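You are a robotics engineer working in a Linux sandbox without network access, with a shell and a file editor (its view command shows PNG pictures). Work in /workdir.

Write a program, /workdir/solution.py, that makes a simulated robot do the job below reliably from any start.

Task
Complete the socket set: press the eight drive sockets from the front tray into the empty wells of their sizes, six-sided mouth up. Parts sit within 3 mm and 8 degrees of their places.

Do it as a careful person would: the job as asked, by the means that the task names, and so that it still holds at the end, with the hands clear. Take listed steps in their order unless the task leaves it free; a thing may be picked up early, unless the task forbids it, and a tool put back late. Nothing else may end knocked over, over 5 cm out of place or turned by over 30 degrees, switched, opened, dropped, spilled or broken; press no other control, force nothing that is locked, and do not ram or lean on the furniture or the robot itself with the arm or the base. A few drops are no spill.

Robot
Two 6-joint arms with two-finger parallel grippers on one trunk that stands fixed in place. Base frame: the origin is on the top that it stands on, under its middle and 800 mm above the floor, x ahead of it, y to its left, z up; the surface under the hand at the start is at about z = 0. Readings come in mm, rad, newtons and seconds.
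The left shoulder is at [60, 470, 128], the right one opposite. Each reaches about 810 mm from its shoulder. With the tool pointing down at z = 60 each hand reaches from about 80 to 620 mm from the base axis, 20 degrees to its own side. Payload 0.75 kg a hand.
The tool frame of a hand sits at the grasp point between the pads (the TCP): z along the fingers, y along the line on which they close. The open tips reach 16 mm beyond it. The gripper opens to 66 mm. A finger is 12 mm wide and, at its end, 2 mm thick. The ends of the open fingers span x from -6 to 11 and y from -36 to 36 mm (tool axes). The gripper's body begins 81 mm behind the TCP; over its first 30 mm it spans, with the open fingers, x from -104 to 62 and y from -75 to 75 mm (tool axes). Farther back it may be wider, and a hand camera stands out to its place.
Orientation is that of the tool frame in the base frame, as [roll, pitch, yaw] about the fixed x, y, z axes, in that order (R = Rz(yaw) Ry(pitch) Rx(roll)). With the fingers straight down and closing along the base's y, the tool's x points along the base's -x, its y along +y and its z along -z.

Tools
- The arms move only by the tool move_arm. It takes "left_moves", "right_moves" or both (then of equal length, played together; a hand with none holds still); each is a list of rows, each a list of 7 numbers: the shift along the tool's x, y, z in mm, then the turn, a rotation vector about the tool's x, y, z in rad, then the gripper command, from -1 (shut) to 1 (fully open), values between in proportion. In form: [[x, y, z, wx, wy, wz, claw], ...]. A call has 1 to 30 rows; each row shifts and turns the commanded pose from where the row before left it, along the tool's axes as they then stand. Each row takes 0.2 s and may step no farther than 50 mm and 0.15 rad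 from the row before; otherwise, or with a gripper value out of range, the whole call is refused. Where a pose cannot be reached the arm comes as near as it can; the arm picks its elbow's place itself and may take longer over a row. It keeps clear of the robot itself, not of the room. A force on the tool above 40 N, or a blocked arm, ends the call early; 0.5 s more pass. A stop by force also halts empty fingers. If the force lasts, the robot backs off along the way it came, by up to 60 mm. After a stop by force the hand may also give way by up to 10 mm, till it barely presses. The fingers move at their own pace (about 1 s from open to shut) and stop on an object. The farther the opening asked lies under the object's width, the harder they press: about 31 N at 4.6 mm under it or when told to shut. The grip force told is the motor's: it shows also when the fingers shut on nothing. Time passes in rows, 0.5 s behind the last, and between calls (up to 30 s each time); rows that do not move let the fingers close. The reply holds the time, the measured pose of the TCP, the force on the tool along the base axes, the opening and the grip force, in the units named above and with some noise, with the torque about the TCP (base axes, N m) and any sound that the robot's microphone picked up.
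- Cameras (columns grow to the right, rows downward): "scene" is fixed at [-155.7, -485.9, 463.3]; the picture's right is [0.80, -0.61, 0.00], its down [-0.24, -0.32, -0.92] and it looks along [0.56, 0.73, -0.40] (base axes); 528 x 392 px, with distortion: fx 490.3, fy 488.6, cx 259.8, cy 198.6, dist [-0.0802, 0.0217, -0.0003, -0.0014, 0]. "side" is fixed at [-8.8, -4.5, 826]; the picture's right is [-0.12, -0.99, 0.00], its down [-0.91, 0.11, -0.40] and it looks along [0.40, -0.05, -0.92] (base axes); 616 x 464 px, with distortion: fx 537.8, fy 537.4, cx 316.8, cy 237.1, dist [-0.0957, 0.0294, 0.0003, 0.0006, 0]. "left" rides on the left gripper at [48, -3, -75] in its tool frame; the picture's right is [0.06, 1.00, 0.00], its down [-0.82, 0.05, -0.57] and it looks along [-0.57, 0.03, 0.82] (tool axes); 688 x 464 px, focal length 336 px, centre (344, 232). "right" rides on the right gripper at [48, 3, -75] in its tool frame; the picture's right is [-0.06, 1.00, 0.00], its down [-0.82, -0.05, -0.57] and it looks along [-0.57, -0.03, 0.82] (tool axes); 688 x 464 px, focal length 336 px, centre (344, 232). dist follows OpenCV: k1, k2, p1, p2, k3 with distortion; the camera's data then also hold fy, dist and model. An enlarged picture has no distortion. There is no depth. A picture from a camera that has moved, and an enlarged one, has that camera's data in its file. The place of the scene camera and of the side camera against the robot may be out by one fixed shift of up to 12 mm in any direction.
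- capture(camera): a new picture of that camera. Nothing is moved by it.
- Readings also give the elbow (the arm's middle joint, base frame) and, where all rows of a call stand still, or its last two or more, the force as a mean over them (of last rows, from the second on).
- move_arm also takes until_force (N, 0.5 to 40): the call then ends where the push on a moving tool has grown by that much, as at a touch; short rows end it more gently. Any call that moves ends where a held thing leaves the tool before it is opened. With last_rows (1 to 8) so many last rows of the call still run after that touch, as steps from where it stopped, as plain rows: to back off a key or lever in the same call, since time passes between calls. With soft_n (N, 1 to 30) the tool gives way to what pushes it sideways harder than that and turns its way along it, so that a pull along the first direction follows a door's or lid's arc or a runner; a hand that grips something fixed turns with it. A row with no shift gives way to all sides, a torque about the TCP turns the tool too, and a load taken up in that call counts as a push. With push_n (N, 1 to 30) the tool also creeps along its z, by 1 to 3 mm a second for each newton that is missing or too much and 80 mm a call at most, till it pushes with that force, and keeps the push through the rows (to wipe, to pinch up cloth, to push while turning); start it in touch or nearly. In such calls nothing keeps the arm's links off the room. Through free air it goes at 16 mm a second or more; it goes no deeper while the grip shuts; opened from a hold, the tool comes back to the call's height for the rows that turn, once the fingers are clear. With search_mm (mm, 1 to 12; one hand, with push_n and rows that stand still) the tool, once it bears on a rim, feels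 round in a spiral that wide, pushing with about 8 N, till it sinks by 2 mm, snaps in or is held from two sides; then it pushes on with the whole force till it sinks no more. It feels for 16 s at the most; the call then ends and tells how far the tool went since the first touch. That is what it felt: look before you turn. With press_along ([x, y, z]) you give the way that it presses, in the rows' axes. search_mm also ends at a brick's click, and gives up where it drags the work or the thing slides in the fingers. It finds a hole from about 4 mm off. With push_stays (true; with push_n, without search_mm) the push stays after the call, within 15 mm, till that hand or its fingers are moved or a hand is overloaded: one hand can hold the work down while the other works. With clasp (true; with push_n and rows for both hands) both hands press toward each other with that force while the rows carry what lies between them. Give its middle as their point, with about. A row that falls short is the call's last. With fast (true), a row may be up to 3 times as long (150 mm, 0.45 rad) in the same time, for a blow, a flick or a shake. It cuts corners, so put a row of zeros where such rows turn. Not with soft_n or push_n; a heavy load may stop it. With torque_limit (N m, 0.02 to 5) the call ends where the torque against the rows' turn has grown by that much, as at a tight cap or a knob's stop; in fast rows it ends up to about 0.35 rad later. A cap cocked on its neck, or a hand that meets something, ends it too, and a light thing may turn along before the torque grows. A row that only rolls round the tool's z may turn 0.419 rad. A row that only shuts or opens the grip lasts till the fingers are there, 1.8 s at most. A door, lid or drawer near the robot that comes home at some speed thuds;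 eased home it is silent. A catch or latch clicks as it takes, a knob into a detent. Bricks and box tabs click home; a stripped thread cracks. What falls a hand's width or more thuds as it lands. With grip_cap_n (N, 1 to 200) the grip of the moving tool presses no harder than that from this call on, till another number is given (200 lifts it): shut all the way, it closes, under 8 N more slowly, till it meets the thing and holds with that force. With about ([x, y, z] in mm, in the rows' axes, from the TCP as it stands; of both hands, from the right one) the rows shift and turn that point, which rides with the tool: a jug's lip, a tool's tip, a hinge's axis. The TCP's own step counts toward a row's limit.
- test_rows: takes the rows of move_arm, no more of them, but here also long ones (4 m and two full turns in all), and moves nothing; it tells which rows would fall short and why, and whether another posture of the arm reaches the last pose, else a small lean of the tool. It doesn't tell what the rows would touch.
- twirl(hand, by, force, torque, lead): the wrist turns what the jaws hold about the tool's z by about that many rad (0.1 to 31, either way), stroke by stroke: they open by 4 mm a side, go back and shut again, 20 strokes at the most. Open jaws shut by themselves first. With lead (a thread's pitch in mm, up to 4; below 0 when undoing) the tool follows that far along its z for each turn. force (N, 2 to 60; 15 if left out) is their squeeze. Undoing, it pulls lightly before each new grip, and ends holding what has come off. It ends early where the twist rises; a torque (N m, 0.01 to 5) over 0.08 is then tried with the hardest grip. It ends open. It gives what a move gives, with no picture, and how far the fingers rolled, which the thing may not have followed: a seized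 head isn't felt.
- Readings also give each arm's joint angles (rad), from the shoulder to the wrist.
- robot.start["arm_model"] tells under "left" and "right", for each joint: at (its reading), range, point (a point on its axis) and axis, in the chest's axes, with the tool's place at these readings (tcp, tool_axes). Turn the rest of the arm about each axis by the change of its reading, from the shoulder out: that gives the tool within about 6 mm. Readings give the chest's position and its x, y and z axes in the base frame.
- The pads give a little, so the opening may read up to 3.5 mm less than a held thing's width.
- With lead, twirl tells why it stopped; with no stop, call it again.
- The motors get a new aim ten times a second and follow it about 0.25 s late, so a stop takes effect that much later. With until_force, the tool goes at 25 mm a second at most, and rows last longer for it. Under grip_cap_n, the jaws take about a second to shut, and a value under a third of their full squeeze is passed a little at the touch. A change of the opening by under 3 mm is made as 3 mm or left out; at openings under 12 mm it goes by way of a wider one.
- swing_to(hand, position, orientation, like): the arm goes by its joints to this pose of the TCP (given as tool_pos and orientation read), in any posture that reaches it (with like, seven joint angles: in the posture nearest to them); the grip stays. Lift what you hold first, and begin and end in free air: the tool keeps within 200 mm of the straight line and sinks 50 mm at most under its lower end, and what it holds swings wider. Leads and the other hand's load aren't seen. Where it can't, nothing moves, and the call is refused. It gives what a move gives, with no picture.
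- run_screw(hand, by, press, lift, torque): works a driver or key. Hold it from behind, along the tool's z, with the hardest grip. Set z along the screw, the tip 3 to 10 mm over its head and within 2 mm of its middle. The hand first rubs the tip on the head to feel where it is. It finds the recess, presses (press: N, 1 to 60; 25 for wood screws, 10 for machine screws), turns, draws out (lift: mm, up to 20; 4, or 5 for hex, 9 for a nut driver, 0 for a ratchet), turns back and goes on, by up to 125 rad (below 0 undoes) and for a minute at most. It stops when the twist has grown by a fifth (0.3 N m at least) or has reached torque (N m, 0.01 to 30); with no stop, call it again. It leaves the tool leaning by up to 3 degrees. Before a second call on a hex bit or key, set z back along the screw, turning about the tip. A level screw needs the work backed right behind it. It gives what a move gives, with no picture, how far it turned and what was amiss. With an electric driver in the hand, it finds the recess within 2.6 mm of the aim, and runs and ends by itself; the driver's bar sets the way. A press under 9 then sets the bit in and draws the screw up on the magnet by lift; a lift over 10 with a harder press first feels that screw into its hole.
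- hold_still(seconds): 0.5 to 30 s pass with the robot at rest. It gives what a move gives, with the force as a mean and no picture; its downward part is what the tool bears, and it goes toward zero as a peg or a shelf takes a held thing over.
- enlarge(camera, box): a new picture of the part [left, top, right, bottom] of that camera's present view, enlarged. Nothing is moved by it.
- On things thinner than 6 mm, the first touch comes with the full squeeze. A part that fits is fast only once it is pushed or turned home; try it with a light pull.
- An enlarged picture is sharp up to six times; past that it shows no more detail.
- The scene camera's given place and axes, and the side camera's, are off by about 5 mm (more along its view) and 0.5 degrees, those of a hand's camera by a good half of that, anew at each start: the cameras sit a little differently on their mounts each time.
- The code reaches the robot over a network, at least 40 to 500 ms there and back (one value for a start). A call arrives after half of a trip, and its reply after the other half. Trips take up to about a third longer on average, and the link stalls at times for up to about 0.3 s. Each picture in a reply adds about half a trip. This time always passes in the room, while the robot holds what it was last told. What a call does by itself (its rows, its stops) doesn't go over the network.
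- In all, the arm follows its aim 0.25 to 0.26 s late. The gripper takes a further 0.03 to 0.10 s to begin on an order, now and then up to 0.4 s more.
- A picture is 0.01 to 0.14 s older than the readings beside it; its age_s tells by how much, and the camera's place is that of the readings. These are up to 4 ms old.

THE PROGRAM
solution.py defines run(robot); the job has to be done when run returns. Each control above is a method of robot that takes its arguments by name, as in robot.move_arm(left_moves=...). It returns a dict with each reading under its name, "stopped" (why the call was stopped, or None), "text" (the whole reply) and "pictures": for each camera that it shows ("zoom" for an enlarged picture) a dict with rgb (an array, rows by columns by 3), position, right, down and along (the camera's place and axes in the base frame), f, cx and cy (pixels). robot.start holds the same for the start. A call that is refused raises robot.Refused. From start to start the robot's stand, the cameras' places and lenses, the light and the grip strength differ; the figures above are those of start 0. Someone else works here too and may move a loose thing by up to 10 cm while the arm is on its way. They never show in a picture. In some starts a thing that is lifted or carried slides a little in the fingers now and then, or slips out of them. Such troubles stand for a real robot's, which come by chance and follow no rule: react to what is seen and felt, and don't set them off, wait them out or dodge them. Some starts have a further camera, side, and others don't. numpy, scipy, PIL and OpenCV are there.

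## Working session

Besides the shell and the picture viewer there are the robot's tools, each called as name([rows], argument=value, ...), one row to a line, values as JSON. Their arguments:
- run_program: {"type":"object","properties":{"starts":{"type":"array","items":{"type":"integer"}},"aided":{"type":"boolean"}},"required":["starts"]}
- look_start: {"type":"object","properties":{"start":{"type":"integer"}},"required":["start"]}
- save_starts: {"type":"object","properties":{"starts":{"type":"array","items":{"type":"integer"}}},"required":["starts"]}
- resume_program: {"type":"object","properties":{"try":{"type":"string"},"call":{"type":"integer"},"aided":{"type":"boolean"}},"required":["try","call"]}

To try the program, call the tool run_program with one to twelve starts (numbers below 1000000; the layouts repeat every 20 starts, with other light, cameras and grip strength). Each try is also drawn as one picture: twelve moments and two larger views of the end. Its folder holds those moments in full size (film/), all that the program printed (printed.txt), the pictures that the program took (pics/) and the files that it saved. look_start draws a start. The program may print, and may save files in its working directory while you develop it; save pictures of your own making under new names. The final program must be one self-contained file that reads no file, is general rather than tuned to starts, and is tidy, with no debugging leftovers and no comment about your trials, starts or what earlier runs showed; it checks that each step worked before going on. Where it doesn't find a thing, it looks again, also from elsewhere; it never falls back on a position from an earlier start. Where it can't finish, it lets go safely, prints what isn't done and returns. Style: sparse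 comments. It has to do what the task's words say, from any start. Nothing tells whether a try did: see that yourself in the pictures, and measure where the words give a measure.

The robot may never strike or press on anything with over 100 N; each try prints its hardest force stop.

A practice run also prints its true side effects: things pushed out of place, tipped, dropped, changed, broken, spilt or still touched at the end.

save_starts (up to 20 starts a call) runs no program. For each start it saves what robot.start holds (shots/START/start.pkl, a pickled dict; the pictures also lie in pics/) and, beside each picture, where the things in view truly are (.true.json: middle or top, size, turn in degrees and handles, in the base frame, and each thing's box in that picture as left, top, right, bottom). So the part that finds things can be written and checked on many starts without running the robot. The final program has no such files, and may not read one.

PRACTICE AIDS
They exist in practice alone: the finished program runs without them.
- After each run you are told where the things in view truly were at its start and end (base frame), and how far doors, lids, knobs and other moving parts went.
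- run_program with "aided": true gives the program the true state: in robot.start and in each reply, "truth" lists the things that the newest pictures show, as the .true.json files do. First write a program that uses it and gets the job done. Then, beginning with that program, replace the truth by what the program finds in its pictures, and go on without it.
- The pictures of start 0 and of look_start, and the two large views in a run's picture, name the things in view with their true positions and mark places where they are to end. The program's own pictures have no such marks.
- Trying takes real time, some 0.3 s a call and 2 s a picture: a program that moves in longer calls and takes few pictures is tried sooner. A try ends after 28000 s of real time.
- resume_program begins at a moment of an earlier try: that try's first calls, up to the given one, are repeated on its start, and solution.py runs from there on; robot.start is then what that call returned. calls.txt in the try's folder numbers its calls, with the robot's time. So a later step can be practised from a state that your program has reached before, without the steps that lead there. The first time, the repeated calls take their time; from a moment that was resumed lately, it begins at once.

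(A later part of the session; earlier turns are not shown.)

View /workdir/runs/060_start74/pics/984_zoom.png

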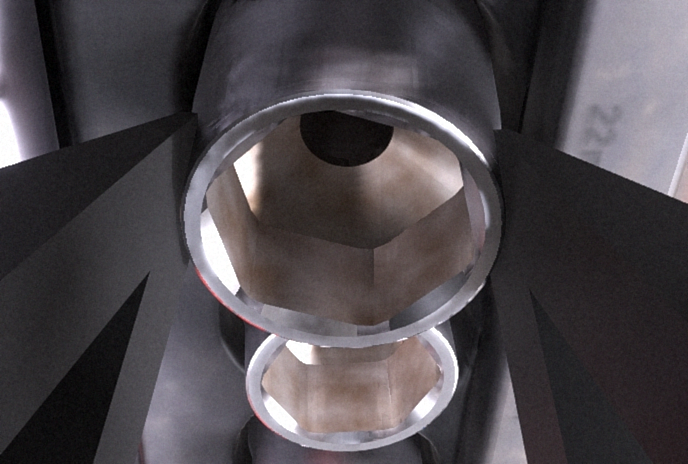

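View /workdir/v/end_060.png

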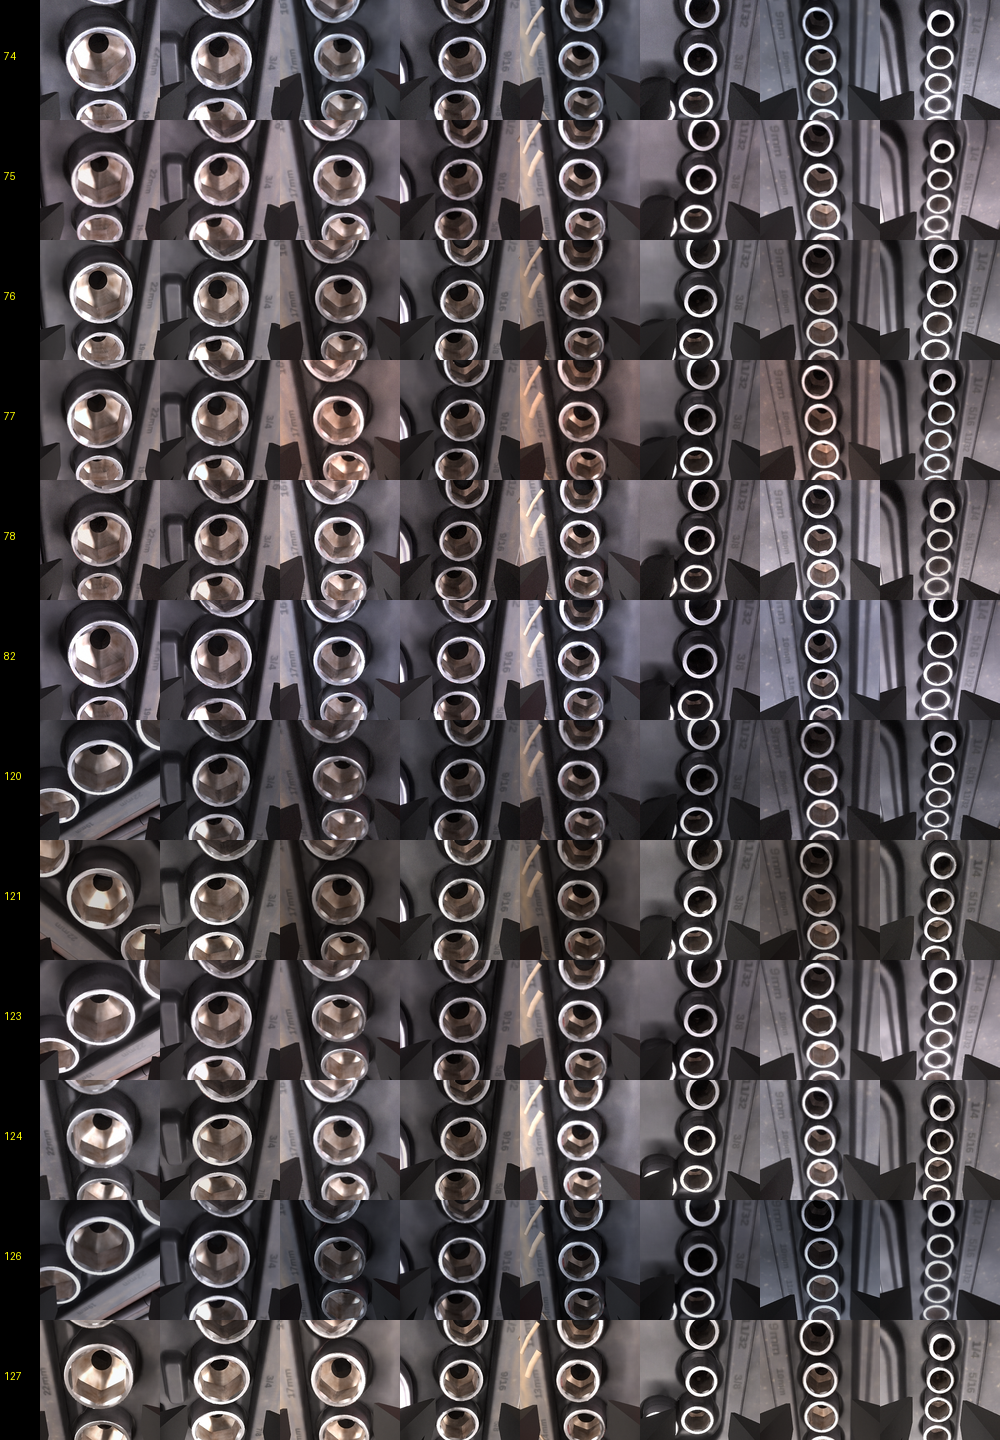

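```bash
cd /workdir; cmp solution.py runs/060_start74/solution.py && echo same; cat runs/060_start124/printed.txt | head; ls runs/060_start124/pics | grep png | sort -n | sed -n 1,200p | tr '\n' ' '
```

```text
same
the socket of 28 x 30 mm is not where it was
the socket of 11 x 25 mm goes back for a new grasp
all 8 sockets are seated
000_left.png 000_right.png 000_scene.png 000_side.png 005_left.png 008_left.png 012_left.png 015_left.png 019_left.png 022_left.png 026_left.png 029_left.png 033_left.png 036_left.png 040_left.png 045_right.png 049_right.png 052_right.png 056_right.png 059_right.png 063_right.png 066_right.png 070_right.png 073_right.png 077_right.png 080_right.png 084_zoom.png 088_zoom.png 092_zoom.png 096_zoom.png 099_zoom.png 103_zoom.png 106_zoom.png 110_zoom.png 113_zoom.png 117_zoom.png 120_zoom.png 125_zoom.png 129_zoom.png 132_zoom.png 136_zoom.png 139_zoom.png 143_zoom.png 146_zoom.png 150_zoom.png 153_zoom.png 156_zoom.png 160_zoom.png 163_left.png 171_zoom.png 178_zoom.png 179_left.png 189_zoom.png 207_zoom.png 223_zoom.png 227_left.png 236_zoom.png 244_zoom.png 245_left.png 261_zoom.png 277_zoom.png 280_left.png 290_zoom.png 296_zoom.png 297_left.png 314_zoom.png 330_zoom.png 335_right.png 344_zoom.png 352_zoom.png 353_right.png 370_zoom.png 383_zoom.png 386_right.png 396_zoom.png 402_zoom.png 403_right.png 419_zoom.png 436_zoom.png 439_right.png 443_right.png 446_right.png 449_right.png 454_left.png 457_left.png 460_left.png 464_right.png 474_zoom.png 481_zoom.png 482_right.png 501_zoom.png 516_zoom.png 519_right.png 529_zoom.png 532_zoom.png 553_right.png 556_right.png 559_right.png 563_left.png 566_left.png 569_left.png 572_left.png 582_zoom.png 589_zoom.png 590_left.png 598_zoom.png 613_zoom.png 626_zoom.png 630_right.png 638_zoom.png 646_zoom.png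 647_right.png 656_zoom.png 668_zoom.png 685_zoom.png 703_zoom.png 
```

View /workdir/runs/060_start124/pics/439_right.png

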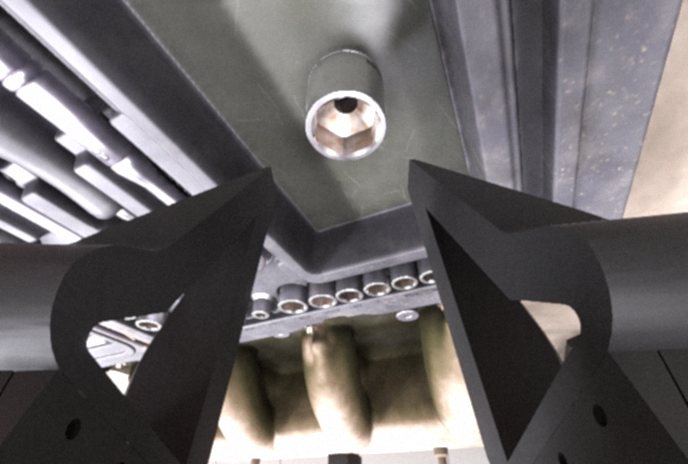

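```bash
cd /workdir; for s in 82 121 127; do echo $s; ls runs/060_start$s/pics | grep png | sort -n | sed -n 48,200p | sed 's/.png//' | tr '\n' ' '; echo; done
```

```text
82
167_left 186_zoom 201_zoom 205_left 214_zoom 221_zoom 222_left 237_zoom 252_zoom 255_left 264_zoom 273_zoom 274_left 290_zoom 305_zoom 308_left 318_zoom 324_zoom 325_left 341_zoom 361_zoom 364_left 372_zoom 379_zoom 380_left 395_zoom 411_zoom 415_right 423_zoom 430_zoom 437_zoom 438_right 454_zoom 463_zoom 469_zoom 470_right 485_zoom 494_zoom 500_zoom 508_zoom 509_right 517_zoom 525_zoom 526_right 542_zoom 557_zoom 565_zoom 572_zoom 573_right 587_zoom 596_zoom 597_right 610_zoom 617_zoom 637_right 640_right 644_right 648_left 651_left 654_left 658_right 669_zoom 675_zoom 676_right 692_zoom 712_zoom 715_right 724_zoom 731_zoom 732_right 742_zoom 758_zoom 774_zoom 777_right 787_zoom 795_zoom 796_right 804_zoom 820_zoom 835_zoom 838_right 854_zoom 
121
170_zoom 171_left 188_zoom 203_zoom 206_left 216_zoom 224_zoom 225_left 242_zoom 256_zoom 259_left 269_zoom 274_zoom 275_left 291_zoom 306_zoom 311_right 319_zoom 324_zoom 325_right 344_zoom 352_zoom 373_right 376_right 379_right 384_left 387_left 390_left 394_right 404_zoom 410_zoom 411_right 426_zoom 439_zoom 443_right 450_zoom 456_zoom 457_right 473_zoom 486_zoom 489_right 498_zoom 504_zoom 505_right 516_zoom 525_zoom 543_zoom 558_zoom 561_right 569_zoom 572_zoom 595_right 598_right 601_right 605_left 609_left 612_left 615_left 624_zoom 631_zoom 632_left 647_zoom 661_zoom 665_right 674_zoom 681_zoom 682_right 699_zoom 710_zoom 711_right 727_zoom 743_zoom 759_zoom 
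127
168_left 185_zoom 204_zoom 207_left 216_zoom 222_zoom 223_left 241_zoom 256_zoom 259_left 267_zoom 275_zoom 276_left 289_zoom 305_zoom 309_right 313_right 317_right 320_right 324_left 327_left 331_left 335_right 344_zoom 351_zoom 352_right 368_zoom 381_zoom 385_right 394_zoom 401_zoom 402_right 412_zoom 432_zoom 445_zoom 448_right 458_zoom 465_zoom 466_right 479_zoom 495_zoom 498_right 507_zoom 510_zoom 530_right 534_right 537_right 541_left 544_left 547_left 550_left 559_zoom 566_zoom 567_left 581_zoom 596_zoom 600_right 608_zoom 614_zoom 615_right 633_zoom 649_zoom 
```

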